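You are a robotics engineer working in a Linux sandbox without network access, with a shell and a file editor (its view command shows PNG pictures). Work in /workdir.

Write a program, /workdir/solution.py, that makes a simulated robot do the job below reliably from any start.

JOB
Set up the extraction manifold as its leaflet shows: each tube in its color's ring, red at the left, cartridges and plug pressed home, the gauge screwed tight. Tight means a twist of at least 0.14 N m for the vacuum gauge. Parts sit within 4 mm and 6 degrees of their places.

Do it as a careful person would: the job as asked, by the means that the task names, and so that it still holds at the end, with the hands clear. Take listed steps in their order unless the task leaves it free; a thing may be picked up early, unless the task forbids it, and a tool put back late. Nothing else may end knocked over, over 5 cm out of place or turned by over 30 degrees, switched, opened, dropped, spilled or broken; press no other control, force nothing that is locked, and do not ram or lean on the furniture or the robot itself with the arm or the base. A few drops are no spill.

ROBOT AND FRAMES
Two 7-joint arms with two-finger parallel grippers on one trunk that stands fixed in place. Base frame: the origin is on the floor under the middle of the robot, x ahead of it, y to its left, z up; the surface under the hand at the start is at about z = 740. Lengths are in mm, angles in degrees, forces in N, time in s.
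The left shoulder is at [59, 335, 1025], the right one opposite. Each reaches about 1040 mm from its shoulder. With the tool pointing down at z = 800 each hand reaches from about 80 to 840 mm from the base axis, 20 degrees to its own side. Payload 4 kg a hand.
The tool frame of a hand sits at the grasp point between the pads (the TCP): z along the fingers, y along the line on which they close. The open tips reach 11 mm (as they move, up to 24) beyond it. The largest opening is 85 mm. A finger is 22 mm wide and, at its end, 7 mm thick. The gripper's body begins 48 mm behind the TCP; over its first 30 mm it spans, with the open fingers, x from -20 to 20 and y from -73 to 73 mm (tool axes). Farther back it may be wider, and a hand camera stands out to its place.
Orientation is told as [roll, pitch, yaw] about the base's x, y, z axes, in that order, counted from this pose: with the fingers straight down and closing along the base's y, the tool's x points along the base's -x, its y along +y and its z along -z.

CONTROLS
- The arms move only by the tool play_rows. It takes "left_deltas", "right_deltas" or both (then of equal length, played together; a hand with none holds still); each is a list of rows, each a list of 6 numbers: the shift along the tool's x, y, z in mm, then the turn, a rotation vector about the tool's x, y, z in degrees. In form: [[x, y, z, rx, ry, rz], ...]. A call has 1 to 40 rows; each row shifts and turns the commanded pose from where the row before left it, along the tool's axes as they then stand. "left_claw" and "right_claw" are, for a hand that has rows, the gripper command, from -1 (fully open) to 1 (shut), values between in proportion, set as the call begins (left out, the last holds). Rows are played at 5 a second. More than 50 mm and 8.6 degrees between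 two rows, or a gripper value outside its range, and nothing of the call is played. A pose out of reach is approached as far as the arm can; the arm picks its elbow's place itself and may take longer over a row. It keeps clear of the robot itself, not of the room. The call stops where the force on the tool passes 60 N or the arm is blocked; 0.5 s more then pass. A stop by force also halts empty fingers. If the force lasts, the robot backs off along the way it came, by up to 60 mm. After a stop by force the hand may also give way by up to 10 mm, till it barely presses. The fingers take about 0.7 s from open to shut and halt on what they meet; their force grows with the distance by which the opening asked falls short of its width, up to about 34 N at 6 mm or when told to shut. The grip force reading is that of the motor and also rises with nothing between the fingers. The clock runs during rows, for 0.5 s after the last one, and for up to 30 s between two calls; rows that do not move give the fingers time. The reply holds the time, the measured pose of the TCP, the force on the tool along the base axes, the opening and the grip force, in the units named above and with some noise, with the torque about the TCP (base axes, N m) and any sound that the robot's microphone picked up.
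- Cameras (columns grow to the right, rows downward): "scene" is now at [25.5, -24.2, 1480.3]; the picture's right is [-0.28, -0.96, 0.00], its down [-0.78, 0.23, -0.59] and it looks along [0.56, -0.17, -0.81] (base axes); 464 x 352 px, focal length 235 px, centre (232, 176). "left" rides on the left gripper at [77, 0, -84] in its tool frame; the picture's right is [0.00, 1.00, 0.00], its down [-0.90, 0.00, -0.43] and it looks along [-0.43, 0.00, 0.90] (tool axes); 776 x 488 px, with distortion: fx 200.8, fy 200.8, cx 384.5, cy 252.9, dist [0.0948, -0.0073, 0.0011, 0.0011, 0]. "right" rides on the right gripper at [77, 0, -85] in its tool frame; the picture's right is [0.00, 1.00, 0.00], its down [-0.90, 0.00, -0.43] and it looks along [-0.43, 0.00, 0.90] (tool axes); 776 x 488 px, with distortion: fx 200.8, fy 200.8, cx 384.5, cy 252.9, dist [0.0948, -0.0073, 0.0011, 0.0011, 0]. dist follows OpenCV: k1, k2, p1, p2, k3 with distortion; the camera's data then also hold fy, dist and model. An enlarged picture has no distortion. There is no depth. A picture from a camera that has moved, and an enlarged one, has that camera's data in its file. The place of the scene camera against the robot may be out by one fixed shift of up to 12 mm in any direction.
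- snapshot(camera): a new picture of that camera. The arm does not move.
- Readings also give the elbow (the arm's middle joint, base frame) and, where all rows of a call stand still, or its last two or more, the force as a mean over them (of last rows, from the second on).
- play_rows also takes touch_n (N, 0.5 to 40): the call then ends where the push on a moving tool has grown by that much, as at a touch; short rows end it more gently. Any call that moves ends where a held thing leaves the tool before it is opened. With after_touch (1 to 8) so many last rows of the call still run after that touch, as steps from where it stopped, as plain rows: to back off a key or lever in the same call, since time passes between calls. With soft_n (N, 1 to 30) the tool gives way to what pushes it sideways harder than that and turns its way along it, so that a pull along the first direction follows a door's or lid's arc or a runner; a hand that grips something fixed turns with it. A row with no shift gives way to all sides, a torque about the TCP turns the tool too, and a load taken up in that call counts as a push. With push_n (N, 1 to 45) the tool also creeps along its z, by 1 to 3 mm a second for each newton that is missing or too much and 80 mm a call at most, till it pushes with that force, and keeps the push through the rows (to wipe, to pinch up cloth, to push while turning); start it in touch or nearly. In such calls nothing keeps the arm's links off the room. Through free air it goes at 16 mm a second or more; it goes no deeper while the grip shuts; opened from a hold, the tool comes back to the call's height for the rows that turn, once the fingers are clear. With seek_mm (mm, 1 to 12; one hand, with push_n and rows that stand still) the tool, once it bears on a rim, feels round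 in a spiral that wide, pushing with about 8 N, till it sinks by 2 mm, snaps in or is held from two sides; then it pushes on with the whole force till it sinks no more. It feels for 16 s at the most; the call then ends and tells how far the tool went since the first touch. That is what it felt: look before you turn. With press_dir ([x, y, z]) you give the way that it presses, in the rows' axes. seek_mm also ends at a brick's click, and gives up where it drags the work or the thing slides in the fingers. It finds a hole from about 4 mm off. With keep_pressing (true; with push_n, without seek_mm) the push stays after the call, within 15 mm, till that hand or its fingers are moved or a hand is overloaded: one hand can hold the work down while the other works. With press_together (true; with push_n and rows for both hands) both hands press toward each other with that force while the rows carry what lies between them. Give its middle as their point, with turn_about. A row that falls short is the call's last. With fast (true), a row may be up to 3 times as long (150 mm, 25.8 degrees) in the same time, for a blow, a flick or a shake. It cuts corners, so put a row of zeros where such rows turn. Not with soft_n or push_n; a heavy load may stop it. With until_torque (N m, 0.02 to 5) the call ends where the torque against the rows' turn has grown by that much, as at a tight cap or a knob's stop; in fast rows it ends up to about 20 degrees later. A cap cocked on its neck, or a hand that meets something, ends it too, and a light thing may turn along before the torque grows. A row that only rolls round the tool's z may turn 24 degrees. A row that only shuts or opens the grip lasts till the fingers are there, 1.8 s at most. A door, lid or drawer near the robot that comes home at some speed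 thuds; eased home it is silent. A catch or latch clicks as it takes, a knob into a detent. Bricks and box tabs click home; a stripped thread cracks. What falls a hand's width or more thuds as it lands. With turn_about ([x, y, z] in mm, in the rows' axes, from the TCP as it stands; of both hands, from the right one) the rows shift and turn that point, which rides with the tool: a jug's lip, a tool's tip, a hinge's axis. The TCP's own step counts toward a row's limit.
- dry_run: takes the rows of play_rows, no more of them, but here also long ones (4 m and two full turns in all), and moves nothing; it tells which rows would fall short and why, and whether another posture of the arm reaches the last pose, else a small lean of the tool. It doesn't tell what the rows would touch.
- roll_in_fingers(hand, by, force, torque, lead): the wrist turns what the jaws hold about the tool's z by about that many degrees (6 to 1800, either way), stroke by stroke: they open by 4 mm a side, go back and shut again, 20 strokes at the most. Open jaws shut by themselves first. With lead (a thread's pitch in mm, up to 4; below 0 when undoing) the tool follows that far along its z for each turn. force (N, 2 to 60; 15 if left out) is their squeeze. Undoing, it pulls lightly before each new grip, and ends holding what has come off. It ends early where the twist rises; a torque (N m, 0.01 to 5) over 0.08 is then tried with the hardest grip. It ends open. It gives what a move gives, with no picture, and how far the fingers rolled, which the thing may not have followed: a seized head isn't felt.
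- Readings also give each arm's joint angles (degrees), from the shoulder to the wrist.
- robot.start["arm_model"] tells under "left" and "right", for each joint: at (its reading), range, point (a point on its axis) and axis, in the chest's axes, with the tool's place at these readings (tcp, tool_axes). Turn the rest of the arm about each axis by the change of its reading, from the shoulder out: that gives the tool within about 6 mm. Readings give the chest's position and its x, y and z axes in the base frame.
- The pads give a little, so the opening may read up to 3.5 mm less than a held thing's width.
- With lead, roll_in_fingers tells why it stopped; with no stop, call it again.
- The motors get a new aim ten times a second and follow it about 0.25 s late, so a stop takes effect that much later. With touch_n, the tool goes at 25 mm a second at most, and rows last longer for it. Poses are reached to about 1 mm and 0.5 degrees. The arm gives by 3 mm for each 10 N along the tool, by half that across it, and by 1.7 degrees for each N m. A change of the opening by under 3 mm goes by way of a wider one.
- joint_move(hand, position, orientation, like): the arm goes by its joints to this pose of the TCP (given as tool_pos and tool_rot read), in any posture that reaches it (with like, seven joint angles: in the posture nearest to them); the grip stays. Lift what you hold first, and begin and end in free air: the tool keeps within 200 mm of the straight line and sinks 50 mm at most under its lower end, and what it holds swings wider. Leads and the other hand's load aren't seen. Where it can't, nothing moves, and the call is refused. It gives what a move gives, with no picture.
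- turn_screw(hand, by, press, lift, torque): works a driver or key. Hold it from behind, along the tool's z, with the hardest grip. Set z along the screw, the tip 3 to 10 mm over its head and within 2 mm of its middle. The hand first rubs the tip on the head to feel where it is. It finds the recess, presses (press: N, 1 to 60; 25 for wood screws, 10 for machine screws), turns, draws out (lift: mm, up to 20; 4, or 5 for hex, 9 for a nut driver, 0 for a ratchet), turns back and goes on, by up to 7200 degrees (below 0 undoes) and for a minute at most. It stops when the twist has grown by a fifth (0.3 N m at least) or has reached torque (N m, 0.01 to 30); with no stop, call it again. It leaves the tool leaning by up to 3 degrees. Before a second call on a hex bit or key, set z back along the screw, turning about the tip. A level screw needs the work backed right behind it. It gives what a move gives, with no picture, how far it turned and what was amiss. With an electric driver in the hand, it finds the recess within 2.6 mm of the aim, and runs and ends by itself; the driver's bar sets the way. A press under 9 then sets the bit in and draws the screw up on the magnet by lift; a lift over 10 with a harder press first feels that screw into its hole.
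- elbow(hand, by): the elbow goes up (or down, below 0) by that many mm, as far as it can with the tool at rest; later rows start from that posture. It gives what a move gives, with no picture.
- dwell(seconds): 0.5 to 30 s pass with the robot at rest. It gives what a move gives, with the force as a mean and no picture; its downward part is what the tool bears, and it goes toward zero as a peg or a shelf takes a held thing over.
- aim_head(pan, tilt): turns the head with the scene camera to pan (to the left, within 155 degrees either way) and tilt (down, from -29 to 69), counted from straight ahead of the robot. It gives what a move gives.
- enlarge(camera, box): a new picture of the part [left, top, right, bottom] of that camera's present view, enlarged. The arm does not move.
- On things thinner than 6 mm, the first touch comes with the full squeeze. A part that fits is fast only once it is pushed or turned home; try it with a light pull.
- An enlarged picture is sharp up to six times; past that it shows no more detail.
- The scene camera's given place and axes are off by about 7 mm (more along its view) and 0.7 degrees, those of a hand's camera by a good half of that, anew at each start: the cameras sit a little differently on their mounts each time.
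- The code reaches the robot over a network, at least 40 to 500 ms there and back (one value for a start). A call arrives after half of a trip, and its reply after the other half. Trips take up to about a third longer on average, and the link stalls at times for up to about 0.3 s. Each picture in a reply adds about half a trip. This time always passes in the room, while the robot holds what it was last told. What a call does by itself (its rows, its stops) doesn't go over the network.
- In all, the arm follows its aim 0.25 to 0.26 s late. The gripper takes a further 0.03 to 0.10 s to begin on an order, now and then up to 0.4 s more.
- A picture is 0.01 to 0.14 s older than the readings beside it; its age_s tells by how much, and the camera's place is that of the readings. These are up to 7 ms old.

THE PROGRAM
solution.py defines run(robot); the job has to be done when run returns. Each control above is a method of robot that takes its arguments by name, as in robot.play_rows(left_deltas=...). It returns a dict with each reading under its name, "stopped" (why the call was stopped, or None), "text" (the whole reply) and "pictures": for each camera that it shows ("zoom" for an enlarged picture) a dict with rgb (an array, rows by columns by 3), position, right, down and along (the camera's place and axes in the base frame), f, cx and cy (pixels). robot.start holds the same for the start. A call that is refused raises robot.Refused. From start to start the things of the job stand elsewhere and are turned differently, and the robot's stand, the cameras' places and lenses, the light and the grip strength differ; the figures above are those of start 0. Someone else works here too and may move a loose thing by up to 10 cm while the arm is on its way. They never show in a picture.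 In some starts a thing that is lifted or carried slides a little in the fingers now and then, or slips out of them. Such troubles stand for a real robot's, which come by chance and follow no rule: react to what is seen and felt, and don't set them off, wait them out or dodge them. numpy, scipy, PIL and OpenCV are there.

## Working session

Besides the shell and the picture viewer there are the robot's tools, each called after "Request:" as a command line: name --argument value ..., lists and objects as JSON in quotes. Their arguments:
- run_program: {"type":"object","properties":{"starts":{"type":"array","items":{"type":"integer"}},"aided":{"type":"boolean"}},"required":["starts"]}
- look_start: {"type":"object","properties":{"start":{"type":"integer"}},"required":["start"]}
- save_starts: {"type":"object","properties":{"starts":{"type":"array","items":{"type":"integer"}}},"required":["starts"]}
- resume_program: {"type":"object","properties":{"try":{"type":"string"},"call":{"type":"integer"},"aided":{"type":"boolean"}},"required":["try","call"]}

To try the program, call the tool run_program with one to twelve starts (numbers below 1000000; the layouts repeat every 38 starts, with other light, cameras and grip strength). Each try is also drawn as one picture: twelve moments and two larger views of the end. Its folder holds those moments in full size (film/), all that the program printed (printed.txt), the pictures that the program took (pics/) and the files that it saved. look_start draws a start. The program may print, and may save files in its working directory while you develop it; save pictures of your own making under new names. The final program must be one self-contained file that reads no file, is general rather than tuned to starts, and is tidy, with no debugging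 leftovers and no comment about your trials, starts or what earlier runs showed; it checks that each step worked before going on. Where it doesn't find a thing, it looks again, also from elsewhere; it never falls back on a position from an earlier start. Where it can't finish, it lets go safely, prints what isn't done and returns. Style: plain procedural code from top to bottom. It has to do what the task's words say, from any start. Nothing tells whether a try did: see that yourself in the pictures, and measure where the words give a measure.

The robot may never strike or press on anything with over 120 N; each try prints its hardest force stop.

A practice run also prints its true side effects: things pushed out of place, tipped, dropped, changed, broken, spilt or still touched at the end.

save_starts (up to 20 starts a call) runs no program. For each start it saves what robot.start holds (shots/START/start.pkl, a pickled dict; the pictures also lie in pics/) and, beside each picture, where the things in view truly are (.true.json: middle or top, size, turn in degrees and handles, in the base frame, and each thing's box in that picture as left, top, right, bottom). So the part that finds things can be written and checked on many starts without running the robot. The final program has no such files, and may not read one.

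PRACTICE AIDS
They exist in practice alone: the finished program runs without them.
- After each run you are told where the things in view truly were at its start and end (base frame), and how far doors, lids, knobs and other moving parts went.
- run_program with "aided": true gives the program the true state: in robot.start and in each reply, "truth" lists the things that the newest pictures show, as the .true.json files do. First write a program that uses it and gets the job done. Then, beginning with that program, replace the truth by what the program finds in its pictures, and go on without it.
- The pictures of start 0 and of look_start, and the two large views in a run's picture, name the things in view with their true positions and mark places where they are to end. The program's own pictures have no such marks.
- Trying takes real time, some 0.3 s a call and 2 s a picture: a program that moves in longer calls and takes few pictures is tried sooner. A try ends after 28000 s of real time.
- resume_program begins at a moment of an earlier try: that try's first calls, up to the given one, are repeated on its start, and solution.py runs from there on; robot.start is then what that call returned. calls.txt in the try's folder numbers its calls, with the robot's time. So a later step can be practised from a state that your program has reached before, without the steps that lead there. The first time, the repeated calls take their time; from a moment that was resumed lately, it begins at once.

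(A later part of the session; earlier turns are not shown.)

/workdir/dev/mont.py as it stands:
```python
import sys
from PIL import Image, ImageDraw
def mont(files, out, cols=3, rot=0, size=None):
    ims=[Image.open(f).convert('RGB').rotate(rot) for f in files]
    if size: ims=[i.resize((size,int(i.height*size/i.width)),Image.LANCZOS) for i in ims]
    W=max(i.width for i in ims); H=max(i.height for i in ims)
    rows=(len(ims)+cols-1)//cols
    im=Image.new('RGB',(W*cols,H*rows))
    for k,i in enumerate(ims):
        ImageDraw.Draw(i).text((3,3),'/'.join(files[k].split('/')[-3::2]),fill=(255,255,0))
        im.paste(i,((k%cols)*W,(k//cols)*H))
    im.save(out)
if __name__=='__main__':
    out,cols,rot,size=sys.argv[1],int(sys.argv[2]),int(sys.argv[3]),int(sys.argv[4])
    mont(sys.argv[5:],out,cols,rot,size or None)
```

Request:
run_program --starts '[0,3,6,8,12,15,16,17,26,29,30,33]'

```text
start 0: the program ran to its end; ended at 57 s after 18 calls; force stops 0; side effects: none; picture: runs/006_start0/film.png
truly, at the start (base frame, mm): glass manifold tank middle [553.0, -139.0, 788.0], turned -84.0 degrees; tube rack middle [501.0, -419.0, 780.0], turned -116.0 degrees; manifold lid middle [685.0, -145.0, 767.0], turned -85.0 degrees; red collection tube middle [613.0, 111.0, 782.0], turned -95.0 degrees; yellow collection tube middle [525.0, 119.0, 782.0], turned -95.0 degrees; green collection tube middle [656.0, 107.0, 782.0], turned -95.0 degrees; blue collection tube middle [569.0, 115.0, 782.0], turned -95.0 degrees; extraction cartridge middle [379.0, -71.0, 749.0], turned -80.0 degrees; extraction cartridge middle [567.0, 68.0, 782.0], turned -95.0 degrees; extraction cartridge middle [611.0, 65.0, 782.0], turned -95.0 degrees;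 extraction cartridge middle [701.0, -8.0, 749.0], turned 111.0 degrees; vacuum gauge middle [706.0, 103.0, 770.0], turned -95.0 degrees; vent plug middle [726.0, -30.0, 748.0], turned -168.0 degrees; parts holder middle [614.0, 87.0, 756.0], turned -95.0 degrees; manifold leaflet middle [856.0, -156.0, 873.0], turned -88.0 degrees; blue t-shirt middle [468.0, 608.0, 784.0], its own corners (two of the hem, then the upper outer ends) [[562.0, 616.0, 744.0], [457.0, 588.0, 742.0], [548.0, 736.0, 752.0], [537.0, 548.0, 741.0]], the middle of its top edge [357.0, 640.0, 744.0], 12% lying open
truly, at the end (base frame, mm): glass manifold tank middle [553.0, -139.0, 788.0], turned -84.0 degrees; tube rack middle [501.0, -419.0, 780.0], turned -116.0 degrees; manifold lid middle [685.0, -145.0, 767.0], turned -85.0 degrees; red collection tube middle [613.0, 111.0, 782.0], turned -95.0 degrees; yellow collection tube middle [525.0, 119.0, 782.0], turned -95.0 degrees; green collection tube middle [656.0, 107.0, 782.0], turned -95.0 degrees; blue collection tube middle [569.0, 115.0, 782.0], turned -95.0 degrees; extraction cartridge middle [379.0, -71.0, 749.0], turned -80.0 degrees; extraction cartridge middle [567.0, 68.0, 782.0], turned -95.0 degrees; extraction cartridge middle [611.0, 65.0, 782.0], turned -95.0 degrees; extraction cartridge middle [701.0, -8.0, 749.0], turned 111.0 degrees; vacuum gauge middle [706.0, 103.0, 770.0], turned -95.0 degrees; vent plug middle [726.0, -30.0, 748.0], turned -168.0 degrees; parts holder middle [614.0, 87.0, 756.0], turned -95.0 degrees; cover nut middle [575.0, -672.0, 847.0], turned -90.0 degrees; pump head cover middle [575.0, -730.0, 838.0], turned -90.0 degrees

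start 3: the program ran to its end; ended at 56 s after 18 calls; force stops 0; side effects: none; picture: runs/006_start3/film.png
truly, at the start (base frame, mm): glass manifold tank middle [558.0, -125.0, 788.0], turned 78.0 degrees; tube rack middle [624.0, -392.0, 780.0], turned -168.0 degrees; manifold lid middle [694.0, -159.0, 767.0], turned 87.0 degrees; red collection tube middle [655.0, 148.0, 782.0], turned -90.0 degrees; yellow collection tube middle [567.0, 148.0, 782.0], turned -90.0 degrees; green collection tube middle [699.0, 148.0, 782.0], turned -90.0 degrees; blue collection tube middle [611.0, 148.0, 782.0], turned -90.0 degrees; extraction cartridge middle [424.0, 30.0, 749.0], turned -134.0 degrees; extraction cartridge middle [613.0, 102.0, 782.0], turned -90.0 degrees; extraction cartridge middle [679.0, 45.0, 751.0], turned -171.0 degrees; extraction cartridge middle [701.0, 102.0, 782.0], turned -90.0 degrees; vacuum gauge middle [817.0, 163.0, 758.0], turned -164.0 degrees; vent plug middle [720.0, 65.0, 754.0], turned 38.0 degrees; parts holder middle [659.0, 124.0, 756.0], turned -90.0 degrees
truly, at the end (base frame, mm): glass manifold tank middle [558.0, -125.0, 788.0], turned 78.0 degrees; tube rack middle [624.0, -392.0, 780.0], turned -168.0 degrees; manifold lid middle [694.0, -159.0, 767.0], turned 87.0 degrees; red collection tube middle [655.0, 148.0, 782.0], turned -90.0 degrees; yellow collection tube middle [567.0, 148.0, 782.0], turned -90.0 degrees; green collection tube middle [699.0, 148.0, 782.0], turned -90.0 degrees; blue collection tube middle [611.0, 148.0, 782.0], turned -90.0 degrees; extraction cartridge middle [424.0, 30.0, 749.0], turned -134.0 degrees; extraction cartridge middle [613.0, 102.0, 782.0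], turned -90.0 degrees; extraction cartridge middle [679.0, 45.0, 751.0], turned -171.0 degrees; extraction cartridge middle [701.0, 102.0, 782.0], turned -90.0 degrees; vacuum gauge middle [817.0, 163.0, 758.0], turned -164.0 degrees; vent plug middle [720.0, 65.0, 754.0], turned 38.0 degrees; parts holder middle [659.0, 124.0, 756.0], turned -90.0 degrees; pump head cover middle [625.0, -680.0, 838.0], turned -90.0 degrees; rotor spider middle [619.0, -680.0, 833.0], turned -90.0 degrees

start 6: the program ran to its end; ended at 50 s after 18 calls; force stops 0; side effects: none; picture: runs/006_start6/film.png
truly, at the start (base frame, mm): glass manifold tank middle [575.0, -123.0, 788.0], turned -71.0 degrees; tube rack middle [621.0, -372.0, 780.0], turned 49.0 degrees; manifold lid middle [737.0, -123.0, 767.0], turned -85.0 degrees; red collection tube middle [655.0, 148.0, 782.0], turned -90.0 degrees; yellow collection tube middle [567.0, 148.0, 782.0], turned -90.0 degrees; green collection tube middle [699.0, 148.0, 782.0], turned -90.0 degrees; blue collection tube middle [611.0, 148.0, 782.0], turned -90.0 degrees; extraction cartridge middle [426.0, -1.0, 749.0], turned -83.0 degrees; extraction cartridge middle [633.0, 133.0, 753.0], turned 1.0 degrees; extraction cartridge middle [716.0, 25.0, 749.0], turned -100.0 degrees; extraction cartridge middle [701.0, 102.0, 782.0], turned -90.0 degrees; vacuum gauge middle [748.0, 204.0, 758.0], turned -172.0 degrees; vent plug middle [791.0, 45.0, 754.0], turned -26.0 degrees; parts holder middle [659.0, 124.0, 756.0], turned -90.0 degrees
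truly, at the end (base frame, mm): glass manifold tank middle [575.0, -123.0, 788.0], turned -71.0 degrees; tube rack middle [621.0, -372.0, 780.0], turned 49.0 degrees; manifold lid middle [737.0, -123.0, 767.0], turned -85.0 degrees; red collection tube middle [655.0, 148.0, 782.0], turned -90.0 degrees; yellow collection tube middle [567.0, 148.0, 782.0], turned -90.0 degrees; green collection tube middle [699.0, 148.0, 782.0], turned -90.0 degrees; blue collection tube middle [611.0, 148.0, 782.0], turned -90.0 degrees; extraction cartridge middle [426.0, -1.0, 749.0], turned -83.0 degrees; extraction cartridge middle [633.0, 133.0, 753.0], turned 1.0 degrees; extraction cartridge middle [716.0, 25.0, 749.0], turned -100.0 degrees; extraction cartridge middle [701.0, 102.0, 782.0], turned -90.0 degrees; vacuum gauge middle [748.0, 204.0, 758.0], turned -172.0 degrees; vent plug middle [791.0, 45.0, 754.0], turned -26.0 degrees; parts holder middle [659.0, 124.0, 756.0], turned -90.0 degrees; cover nut middle [625.0, -622.0, 847.0], turned -90.0 degrees; pump head cover middle [625.0, -680.0, 838.0], turned -90.0 degrees

start 8: the program ran to its end; ended at 54 s after 18 calls; force stops 0; side effects: none; picture: runs/006_start8/film.png
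truly, at the start (base frame, mm): glass manifold tank middle [489.0, -116.0, 788.0], turned -177.0 degrees; tube rack middle [614.0, -319.0, 780.0], turned 95.0 degrees; manifold lid middle [745.0, -108.0, 767.0], turned -90.0 degrees; red collection tube middle [655.0, 148.0, 782.0], turned -90.0 degrees; yellow collection tube middle [567.0, 148.0, 782.0], turned -90.0 degrees; green collection tube middle [699.0, 148.0, 782.0], turned -90.0 degrees; blue collection tube middle [611.0, 148.0, 782.0], turned -90.0 degrees; extraction cartridge middle [431.0, 46.0, 749.0], turned 31.0 degrees; extraction cartridge middle [587.0, 40.0, 749.0], turned 120.0 degrees; extraction cartridge middle [657.0, 102.0, 782.0], turned -90.0 degrees; extraction cartridge middle [682.0, 57.0, 749.0], turned 50.0 degrees; vacuum gauge middle [766.0, 204.0, 758.0], turned 32.0 degrees; vent plug middle [767.0, 79.0, 753.0], turned -36.0 degrees; parts holder middle [659.0, 124.0, 756.0], turned -90.0 degrees; manifold leaflet middle [910.0, -152.0, 873.0], turned -94.0 degrees
truly, at the end (base frame, mm): glass manifold tank middle [489.0, -116.0, 788.0], turned -177.0 degrees; tube rack middle [614.0, -319.0, 780.0], turned 95.0 degrees; manifold lid middle [745.0, -108.0, 767.0], turned -90.0 degrees; red collection tube middle [655.0, 148.0, 782.0], turned -90.0 degrees; yellow collection tube middle [567.0, 148.0, 782.0], turned -90.0 degrees; green collection tube middle [699.0, 148.0, 782.0], turned -90.0 degrees; blue collection tube middle [611.0, 148.0, 782.0], turned -90.0 degrees; extraction cartridge middle [431.0, 46.0, 749.0], turned 31.0 degrees; extraction cartridge middle [587.0, 40.0, 749.0], turned 120.0 degrees; extraction cartridge middle [657.0, 102.0, 782.0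], turned -90.0 degrees; extraction cartridge middle [682.0, 57.0, 749.0], turned 50.0 degrees; vacuum gauge middle [766.0, 204.0, 758.0], turned 32.0 degrees; vent plug middle [767.0, 79.0, 753.0], turned -36.0 degrees; parts holder middle [659.0, 124.0, 756.0], turned -90.0 degrees; pump head cover middle [625.0, -680.0, 838.0], turned -90.0 degrees; rotor spider middle [619.0, -680.0, 833.0], turned -90.0 degrees

start 12: the program ran to its end; ended at 62 s after 18 calls; force stops 0; side effects: none; picture: runs/006_start12/film.png
truly, at the start (base frame, mm): glass manifold tank middle [502.0, -195.0, 788.0], turned 133.0 degrees; tube rack middle [716.0, -192.0, 780.0], turned -70.0 degrees; manifold lid middle [674.0, 274.0, 767.0], turned 5.0 degrees; red collection tube middle [655.0, 148.0, 782.0], turned -90.0 degrees; yellow collection tube middle [567.0, 148.0, 782.0], turned -90.0 degrees; green collection tube middle [699.0, 148.0, 782.0], turned -90.0 degrees; blue collection tube middle [611.0, 148.0, 782.0], turned -90.0 degrees; extraction cartridge middle [548.0, 62.0, 749.0], turned 100.0 degrees; extraction cartridge middle [613.0, 102.0, 782.0], turned -90.0 degrees; extraction cartridge middle [610.0, -36.0, 749.0], turned 96.0 degrees; extraction cartridge middle [701.0, 102.0, 782.0], turned -90.0 degrees; vacuum gauge middle [823.0, 189.0, 758.0], turned 166.0 degrees; vent plug middle [786.0, 113.0, 754.0], turned 176.0 degrees; parts holder middle [659.0, 124.0, 756.0], turned -90.0 degrees
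truly, at the end (base frame, mm): glass manifold tank middle [502.0, -195.0, 788.0], turned 133.0 degrees; tube rack middle [716.0, -192.0, 780.0], turned -70.0 degrees; manifold lid middle [674.0, 274.0, 767.0], turned 5.0 degrees; red collection tube middle [655.0, 148.0, 782.0], turned -90.0 degrees; yellow collection tube middle [567.0, 148.0, 782.0], turned -90.0 degrees; green collection tube middle [699.0, 148.0, 782.0], turned -90.0 degrees; blue collection tube middle [611.0, 148.0, 782.0], turned -90.0 degrees; extraction cartridge middle [548.0, 62.0, 749.0], turned 100.0 degrees; extraction cartridge middle [613.0, 102.0, 782.0], turned -90.0 degrees; extraction cartridge middle [610.0, -36.0, 749.0], turned 96.0 degrees; extraction cartridge middle [701.0, 102.0, 782.0], turned -90.0 degrees; vacuum gauge middle [823.0, 189.0, 758.0], turned 166.0 degrees; vent plug middle [786.0, 113.0, 754.0], turned 176.0 degrees; parts holder middle [659.0, 124.0, 756.0], turned -90.0 degrees; cover nut middle [625.0, -622.0, 847.0], turned -90.0 degrees; pump head cover middle [625.0, -680.0, 838.0], turned -90.0 degrees

start 15: the program ran to its end; ended at 63 s after 18 calls; force stops 0; side effects: none; picture: runs/006_start15/film.png
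truly, at the start (base frame, mm): glass manifold tank middle [571.0, -68.0, 788.0], turned -87.0 degrees; tube rack middle [611.0, -337.0, 780.0], turned -11.0 degrees; manifold lid middle [722.0, -12.0, 767.0], turned 87.0 degrees; red collection tube middle [655.0, 198.0, 782.0], turned -90.0 degrees; yellow collection tube middle [567.0, 198.0, 782.0], turned -90.0 degrees; green collection tube middle [699.0, 198.0, 782.0], turned -90.0 degrees; blue collection tube middle [611.0, 198.0, 782.0], turned -90.0 degrees; extraction cartridge middle [406.0, 103.0, 749.0], turned -27.0 degrees; extraction cartridge middle [613.0, 151.0, 782.0], turned -90.0 degrees; extraction cartridge middle [657.0, 152.0, 782.0], turned -90.0 degrees; extraction cartridge middle [707.0, 101.0, 768.0], turned -24.0 degrees; vacuum gauge middle [751.0, 244.0, 758.0], turned -76.0 degrees; vent plug middle [754.0, 122.0, 754.0], turned -78.0 degrees; parts holder middle [659.0, 174.0, 756.0], turned -90.0 degrees
truly, at the end (base frame, mm): glass manifold tank middle [571.0, -68.0, 788.0], turned -87.0 degrees; tube rack middle [611.0, -337.0, 780.0], turned -11.0 degrees; manifold lid middle [722.0, -12.0, 767.0], turned 87.0 degrees; red collection tube middle [655.0, 198.0, 782.0], turned -90.0 degrees; yellow collection tube middle [567.0, 198.0, 782.0], turned -90.0 degrees; green collection tube middle [699.0, 198.0, 782.0], turned -90.0 degrees; blue collection tube middle [611.0, 198.0, 782.0], turned -90.0 degrees; extraction cartridge middle [406.0, 103.0, 749.0], turned -27.0 degrees; extraction cartridge middle [613.0, 151.0, 782.0], turned -90.0 degrees; extraction cartridge middle [657.0, 152.0, 782.0], turned -90.0 degrees; extraction cartridge middle [707.0, 101.0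, 768.0], turned -24.0 degrees; vacuum gauge middle [751.0, 244.0, 758.0], turned -76.0 degrees; vent plug middle [754.0, 122.0, 754.0], turned -78.0 degrees; parts holder middle [659.0, 174.0, 756.0], turned -90.0 degrees; cover nut middle [625.0, -572.0, 847.0], turned -90.0 degrees; pump head cover middle [625.0, -630.0, 838.0], turned -90.0 degrees

start 16: the program ran to its end; ended at 58 s after 18 calls; force stops 0; side effects: none; picture: runs/006_start16/film.png
truly, at the start (base frame, mm): glass manifold tank middle [349.0, 5.0, 788.0], turned 60.0 degrees; tube rack middle [475.0, -240.0, 780.0], turned 57.0 degrees; manifold lid middle [671.0, -224.0, 767.0], turned -115.0 degrees; red collection tube middle [605.0, 48.0, 782.0], turned -90.0 degrees; yellow collection tube middle [517.0, 48.0, 782.0], turned -90.0 degrees; green collection tube middle [649.0, 48.0, 782.0], turned -90.0 degrees; blue collection tube middle [561.0, 48.0, 782.0], turned -90.0 degrees; extraction cartridge middle [510.0, -87.0, 749.0], turned -91.0 degrees; extraction cartridge middle [554.0, -76.0, 749.0], turned 71.0 degrees; extraction cartridge middle [607.0, -66.0, 749.0], turned 74.0 degrees; extraction cartridge middle [652.0, -48.0, 749.0], turned 88.0 degrees; vacuum gauge middle [736.0, 91.0, 758.0], turned 147.0 degrees; vent plug middle [745.0, 5.0, 754.0], turned -69.0 degrees; parts holder middle [609.0, 24.0, 756.0], turned -90.0 degrees; blue t-shirt middle [468.0, 558.0, 784.0], its own corners (two of the hem, then the upper outer ends) [[562.0, 566.0, 744.0], [457.0, 538.0, 742.0], [548.0, 686.0, 752.0], [537.0, 498.0, 741.0]], the middle of its top edge [357.0, 590.0, 744.0], 12% lying open
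truly, at the end (base frame, mm): glass manifold tank middle [349.0, 5.0, 788.0], turned 60.0 degrees; tube rack middle [475.0, -240.0, 780.0], turned 57.0 degrees; manifold lid middle [671.0, -224.0, 767.0], turned -115.0 degrees; red collection tube middle [605.0, 48.0, 782.0], turned -90.0 degrees; yellow collection tube middle [517.0, 48.0, 782.0], turned -90.0 degrees; green collection tube middle [649.0, 48.0, 782.0], turned -90.0 degrees; blue collection tube middle [561.0, 48.0, 782.0], turned -90.0 degrees; extraction cartridge middle [510.0, -87.0, 749.0], turned -91.0 degrees; extraction cartridge middle [554.0, -76.0, 749.0], turned 71.0 degrees; extraction cartridge middle [607.0, -66.0, 749.0], turned 74.0 degrees; extraction cartridge middle [652.0, -48.0, 749.0], turned 88.0 degrees; vacuum gauge middle [736.0, 91.0, 758.0], turned 147.0 degrees; vent plug middle [745.0, 5.0, 754.0], turned -69.0 degrees; parts holder middle [609.0, 24.0, 756.0], turned -90.0 degrees; cover nut middle [575.0, -722.0, 847.0], turned -90.0 degrees; pump head cover middle [575.0, -780.0, 838.0], turned -90.0 degrees

start 17: the program ran to its end; ended at 54 s after 18 calls; force stops 0; side effects: none; picture: runs/006_start17/film.png
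truly, at the start (base frame, mm): glass manifold tank middle [468.0, -109.0, 788.0], turned -14.0 degrees; tube rack middle [466.0, -305.0, 780.0], turned 2.0 degrees; manifold lid middle [670.0, -114.0, 767.0], turned 92.0 degrees; red collection tube middle [605.0, 98.0, 782.0], turned -90.0 degrees; yellow collection tube middle [517.0, 98.0, 782.0], turned -90.0 degrees; green collection tube middle [649.0, 98.0, 782.0], turned -90.0 degrees; blue collection tube middle [561.0, 98.0, 782.0], turned -90.0 degrees; extraction cartridge middle [399.0, 16.0, 749.0], turned 111.0 degrees; extraction cartridge middle [563.0, 52.0, 782.0], turned -90.0 degrees; extraction cartridge middle [568.0, 0.0, 749.0], turned 152.0 degrees; extraction cartridge middle [656.0, 25.0, 752.0], turned -67.0 degrees; vacuum gauge middle [747.0, 101.0, 760.0], turned 89.0 degrees; vent plug middle [733.0, -1.0, 754.0], turned -67.0 degrees; parts holder middle [609.0, 74.0, 756.0], turned -90.0 degrees; manifold leaflet middle [874.0, -120.0, 873.0], turned -90.0 degrees
truly, at the end (base frame, mm): glass manifold tank middle [468.0, -109.0, 788.0], turned -14.0 degrees; tube rack middle [466.0, -305.0, 780.0], turned 2.0 degrees; manifold lid middle [670.0, -114.0, 767.0], turned 92.0 degrees; red collection tube middle [605.0, 98.0, 782.0], turned -90.0 degrees; yellow collection tube middle [517.0, 98.0, 782.0], turned -90.0 degrees; green collection tube middle [649.0, 98.0, 782.0], turned -90.0 degrees; blue collection tube middle [561.0, 98.0, 782.0], turned -90.0 degrees; extraction cartridge middle [399.0, 16.0, 749.0], turned 111.0 degrees; extraction cartridge middle [563.0, 52.0, 782.0], turned -90.0 degrees; extraction cartridge middle [568.0, 0.0, 749.0], turned 152.0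 degrees; extraction cartridge middle [656.0, 25.0, 752.0], turned -67.0 degrees; vacuum gauge middle [747.0, 101.0, 760.0], turned 89.0 degrees; vent plug middle [733.0, -1.0, 754.0], turned -67.0 degrees; parts holder middle [609.0, 74.0, 756.0], turned -90.0 degrees; pump head cover middle [575.0, -730.0, 838.0], turned -90.0 degrees; rotor spider middle [569.0, -730.0, 833.0], turned -90.0 degrees

start 26: the program ran to its end; ended at 58 s after 18 calls; force stops 0; side effects: none; picture: runs/006_start26/film.png
truly, at the start (base frame, mm): glass manifold tank middle [425.0, -149.0, 788.0], turned 15.0 degrees; tube rack middle [607.0, -361.0, 780.0], turned 82.0 degrees; manifold lid middle [691.0, -97.0, 767.0], turned -97.0 degrees; red collection tube middle [605.0, 148.0, 782.0], turned -90.0 degrees; yellow collection tube middle [517.0, 148.0, 782.0], turned -90.0 degrees; green collection tube middle [649.0, 148.0, 782.0], turned -90.0 degrees; blue collection tube middle [561.0, 148.0, 782.0], turned -90.0 degrees; extraction cartridge middle [425.0, 123.0, 749.0], turned 80.0 degrees; extraction cartridge middle [563.0, 102.0, 782.0], turned -90.0 degrees; extraction cartridge middle [478.0, 3.0, 749.0], turned -110.0 degrees; extraction cartridge middle [651.0, 102.0, 782.0], turned -90.0 degrees; vacuum gauge middle [713.0, 235.0, 758.0], turned -2.0 degrees; vent plug middle [665.0, 56.0, 754.0], turned 70.0 degrees; parts holder middle [609.0, 124.0, 756.0], turned -90.0 degrees
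truly, at the end (base frame, mm): glass manifold tank middle [425.0, -149.0, 788.0], turned 15.0 degrees; tube rack middle [607.0, -361.0, 780.0], turned 82.0 degrees; manifold lid middle [691.0, -97.0, 767.0], turned -97.0 degrees; red collection tube middle [605.0, 148.0, 782.0], turned -90.0 degrees; yellow collection tube middle [517.0, 148.0, 782.0], turned -90.0 degrees; green collection tube middle [649.0, 148.0, 782.0], turned -90.0 degrees; blue collection tube middle [561.0, 148.0, 782.0], turned -90.0 degrees; extraction cartridge middle [425.0, 123.0, 749.0], turned 80.0 degrees; extraction cartridge middle [563.0, 102.0, 782.0], turned -90.0 degrees; extraction cartridge middle [478.0, 3.0, 749.0], turned -110.0 degrees; extraction cartridge middle [651.0, 102.0, 782.0], turned -90.0 degrees; vacuum gauge middle [713.0, 235.0, 758.0], turned -2.0 degrees; vent plug middle [665.0, 56.0, 754.0], turned 70.0 degrees; parts holder middle [609.0, 124.0, 756.0], turned -90.0 degrees; cover nut middle [575.0, -622.0, 847.0], turned -90.0 degrees; pump head cover middle [575.0, -680.0, 838.0], turned -90.0 degrees

start 29: the program ran to its end; ended at 59 s after 18 calls; force stops 0; side effects: none; picture: runs/006_start29/film.png
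truly, at the start (base frame, mm): glass manifold tank middle [485.0, -195.0, 788.0], turned 160.0 degrees; tube rack middle [532.0, -470.0, 780.0], turned -148.0 degrees; manifold lid middle [706.0, -227.0, 767.0], turned 94.0 degrees; red collection tube middle [646.0, 96.0, 782.0], turned -92.0 degrees; yellow collection tube middle [558.0, 99.0, 782.0], turned -92.0 degrees; green collection tube middle [690.0, 94.0, 782.0], turned -92.0 degrees; blue collection tube middle [602.0, 97.0, 782.0], turned -92.0 degrees; extraction cartridge middle [491.0, -56.0, 749.0], turned -177.0 degrees; extraction cartridge middle [603.0, 51.0, 782.0], turned -92.0 degrees; extraction cartridge middle [598.0, -32.0, 749.0], turned 142.0 degrees; extraction cartridge middle [707.0, 29.0, 753.0], turned -25.0 degrees; vacuum gauge middle [782.0, 118.0, 760.0], turned -48.0 degrees; vent plug middle [771.0, 15.0, 754.0], turned -83.0 degrees; parts holder middle [650.0, 72.0, 756.0], turned -92.0 degrees
truly, at the end (base frame, mm): glass manifold tank middle [485.0, -195.0, 788.0], turned 160.0 degrees; tube rack middle [532.0, -470.0, 780.0], turned -148.0 degrees; manifold lid middle [706.0, -227.0, 767.0], turned 94.0 degrees; red collection tube middle [646.0, 96.0, 782.0], turned -92.0 degrees; yellow collection tube middle [558.0, 99.0, 782.0], turned -92.0 degrees; green collection tube middle [690.0, 94.0, 782.0], turned -92.0 degrees; blue collection tube middle [602.0, 97.0, 782.0], turned -92.0 degrees; extraction cartridge middle [491.0, -56.0, 749.0], turned -177.0 degrees; extraction cartridge middle [603.0, 51.0, 782.0], turned -92.0 degrees; extraction cartridge middle [598.0, -32.0, 749.0], turned 142.0 degrees; extraction cartridge middle [707.0, 29.0, 753.0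], turned -25.0 degrees; vacuum gauge middle [782.0, 118.0, 760.0], turned -48.0 degrees; vent plug middle [771.0, 15.0, 754.0], turned -83.0 degrees; parts holder middle [650.0, 72.0, 756.0], turned -92.0 degrees; pump head cover middle [625.0, -730.0, 838.0], turned -90.0 degrees; rotor spider middle [619.0, -730.0, 833.0], turned -90.0 degrees

start 30: the program ran to its end; ended at 55 s after 18 calls; force stops 0; side effects: none; picture: runs/006_start30/film.png
truly, at the start (base frame, mm): glass manifold tank middle [424.0, -107.0, 788.0], turned -162.0 degrees; tube rack middle [616.0, -309.0, 780.0], turned -78.0 degrees; manifold lid middle [650.0, -70.0, 767.0], turned -91.0 degrees; red collection tube middle [620.0, 175.0, 782.0], turned -83.0 degrees; yellow collection tube middle [533.0, 165.0, 782.0], turned -83.0 degrees; green collection tube middle [664.0, 180.0, 782.0], turned -83.0 degrees; blue collection tube middle [577.0, 170.0, 782.0], turned -83.0 degrees; extraction cartridge middle [393.0, 52.0, 749.0], turned -167.0 degrees; extraction cartridge middle [505.0, 43.0, 749.0], turned 7.0 degrees; extraction cartridge middle [628.0, 130.0, 782.0], turned -83.0 degrees; extraction cartridge middle [672.0, 135.0, 782.0], turned -83.0 degrees; vacuum gauge middle [755.0, 220.0, 758.0], turned 17.0 degrees; vent plug middle [692.0, 149.0, 753.0], turned 67.0 degrees; parts holder middle [627.0, 152.0, 756.0], turned -83.0 degrees
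truly, at the end (base frame, mm): glass manifold tank middle [424.0, -107.0, 788.0], turned -162.0 degrees; tube rack middle [616.0, -309.0, 780.0], turned -78.0 degrees; manifold lid middle [650.0, -70.0, 767.0], turned -91.0 degrees; red collection tube middle [620.0, 175.0, 782.0], turned -83.0 degrees; yellow collection tube middle [533.0, 165.0, 782.0], turned -83.0 degrees; green collection tube middle [664.0, 180.0, 782.0], turned -83.0 degrees; blue collection tube middle [577.0, 170.0, 782.0], turned -83.0 degrees; extraction cartridge middle [393.0, 52.0, 749.0], turned -167.0 degrees; extraction cartridge middle [505.0, 43.0, 749.0], turned 7.0 degrees; extraction cartridge middle [628.0, 130.0, 782.0], turned -83.0 degrees; extraction cartridge middle [672.0, 135.0, 782.0], turned -83.0 degrees; vacuum gauge middle [755.0, 220.0, 758.0], turned 17.0 degrees; vent plug middle [692.0, 149.0, 753.0], turned 67.0 degrees; parts holder middle [627.0, 152.0, 756.0], turned -83.0 degrees; pump head cover middle [575.0, -680.0, 838.0], turned -90.0 degrees; rotor spider middle [569.0, -680.0, 833.0], turned -90.0 degrees

start 33: the program ran to its end; ended at 57 s after 18 calls; force stops 0; side effects: none; picture: runs/006_start33/film.png
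truly, at the start (base frame, mm): glass manifold tank middle [473.0, -148.0, 788.0], turned -158.0 degrees; tube rack middle [679.0, -349.0, 780.0], turned 59.0 degrees; manifold lid middle [712.0, -125.0, 767.0], turned 89.0 degrees; red collection tube middle [655.0, 148.0, 782.0], turned -90.0 degrees; yellow collection tube middle [567.0, 148.0, 782.0], turned -90.0 degrees; green collection tube middle [699.0, 148.0, 782.0], turned -90.0 degrees; blue collection tube middle [611.0, 148.0, 782.0], turned -90.0 degrees; extraction cartridge middle [493.0, -13.0, 749.0], turned -69.0 degrees; extraction cartridge middle [625.0, 50.0, 751.0], turned 172.0 degrees; extraction cartridge middle [662.0, 34.0, 749.0], turned -14.0 degrees; extraction cartridge middle [706.0, 71.0, 751.0], turned 127.0 degrees; vacuum gauge middle [803.0, 221.0, 758.0], turned 139.0 degrees; vent plug middle [780.0, 72.0, 754.0], turned 11.0 degrees; parts holder middle [659.0, 124.0, 756.0], turned -90.0 degrees
truly, at the end (base frame, mm): glass manifold tank middle [473.0, -148.0, 788.0], turned -158.0 degrees; tube rack middle [679.0, -349.0, 780.0], turned 59.0 degrees; manifold lid middle [712.0, -125.0, 767.0], turned 89.0 degrees; red collection tube middle [655.0, 148.0, 782.0], turned -90.0 degrees; yellow collection tube middle [567.0, 148.0, 782.0], turned -90.0 degrees; green collection tube middle [699.0, 148.0, 782.0], turned -90.0 degrees; blue collection tube middle [611.0, 148.0, 782.0], turned -90.0 degrees; extraction cartridge middle [493.0, -13.0, 749.0], turned -69.0 degrees; extraction cartridge middle [625.0, 50.0, 751.0], turned 172.0 degrees; extraction cartridge middle [662.0, 34.0, 749.0], turned -14.0 degrees; extraction cartridge middle [706.0, 71.0,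 751.0], turned 127.0 degrees; vacuum gauge middle [803.0, 221.0, 758.0], turned 139.0 degrees; vent plug middle [780.0, 72.0, 754.0], turned 11.0 degrees; parts holder middle [659.0, 124.0, 756.0], turned -90.0 degrees; cover nut middle [625.0, -622.0, 847.0], turned -90.0 degrees; pump head cover middle [625.0, -680.0, 838.0], turned -90.0 degrees
```

```bash
cd /workdir; ls runs; cat runs/*_start3/log.txt; python3 dev/mont.py pics/a.png 4 180 485 runs/*_start6/pics/*zoom.png runs/*_start15/pics/*zoom.png
```

```text
003_start0
004_start0
005_start0
006_start0
006_start12
006_start15
006_start16
006_start17
006_start26
006_start29
006_start3
006_start30
006_start33
006_start6
006_start8
left [1.2] dt 7.8 dq 148.0 [ 7. -0. 10.  1.  1.  0.  3.] [ 0.5 -0.1  0.6  0.  -0.2  0.2] None
right [0.5] dt 2.6 dq 40.0 [ 0.  1.  1. -1.  1.  0.  1.] [ 0.3 -0.3 -0.2 -0.1 -0.  -0.1] None
right [0.] dt 5.8 dq 99.0 [ 1.  0.  2. -0. -1. -1.  1.] [ 0.  -0.   0.3  0.   0.2  0.1] None
right [0.] dt 4.9 dq 79.0 [-1.  0. -1.  0.  0. -0.  1.] [-0.4 -0.1  0.   0.2  0.3 -0.4] None
right [0.1] dt 3.0 dq 42.0 [-1.  0. -1. -0.  0.  0.  1.] [ 0.1  0.   0.2 -0.2 -0.1  0. ] None
right [0.1] dt 6.9 dq 116.0 [-1.  0.  0. -1. -0.  0.  1.] [ 0.  -0.6 -0.2  0.   0.  -0.1] None
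left [0.] dt 6.8 dq 135.0 [ 0.  0.  1.  0. -0. -0.  0.] [ 0.2  0.3  0.3 -0.1 -0.3  0. ] None
left [0.] dt 5.3 dq 86.0 [-1.  0. -1.  0.  0. -0.  0.] [-0.1 -0.  -0.1  0.3 -0.1  0. ] None
left [1.1] dt 9.3 dq 167.0 [ 0. -1.  2.  1. -2. -1.  1.] [ 0.1  0.5  0.3  0.1  0.1 -0.1] None
left [0.] dt 3.7 dq 55.0 [ 1.  0.  2. -0. -1.  0.  2.] [-0.3  0.2  0.1 -0.1  0.1  0.1] None
```

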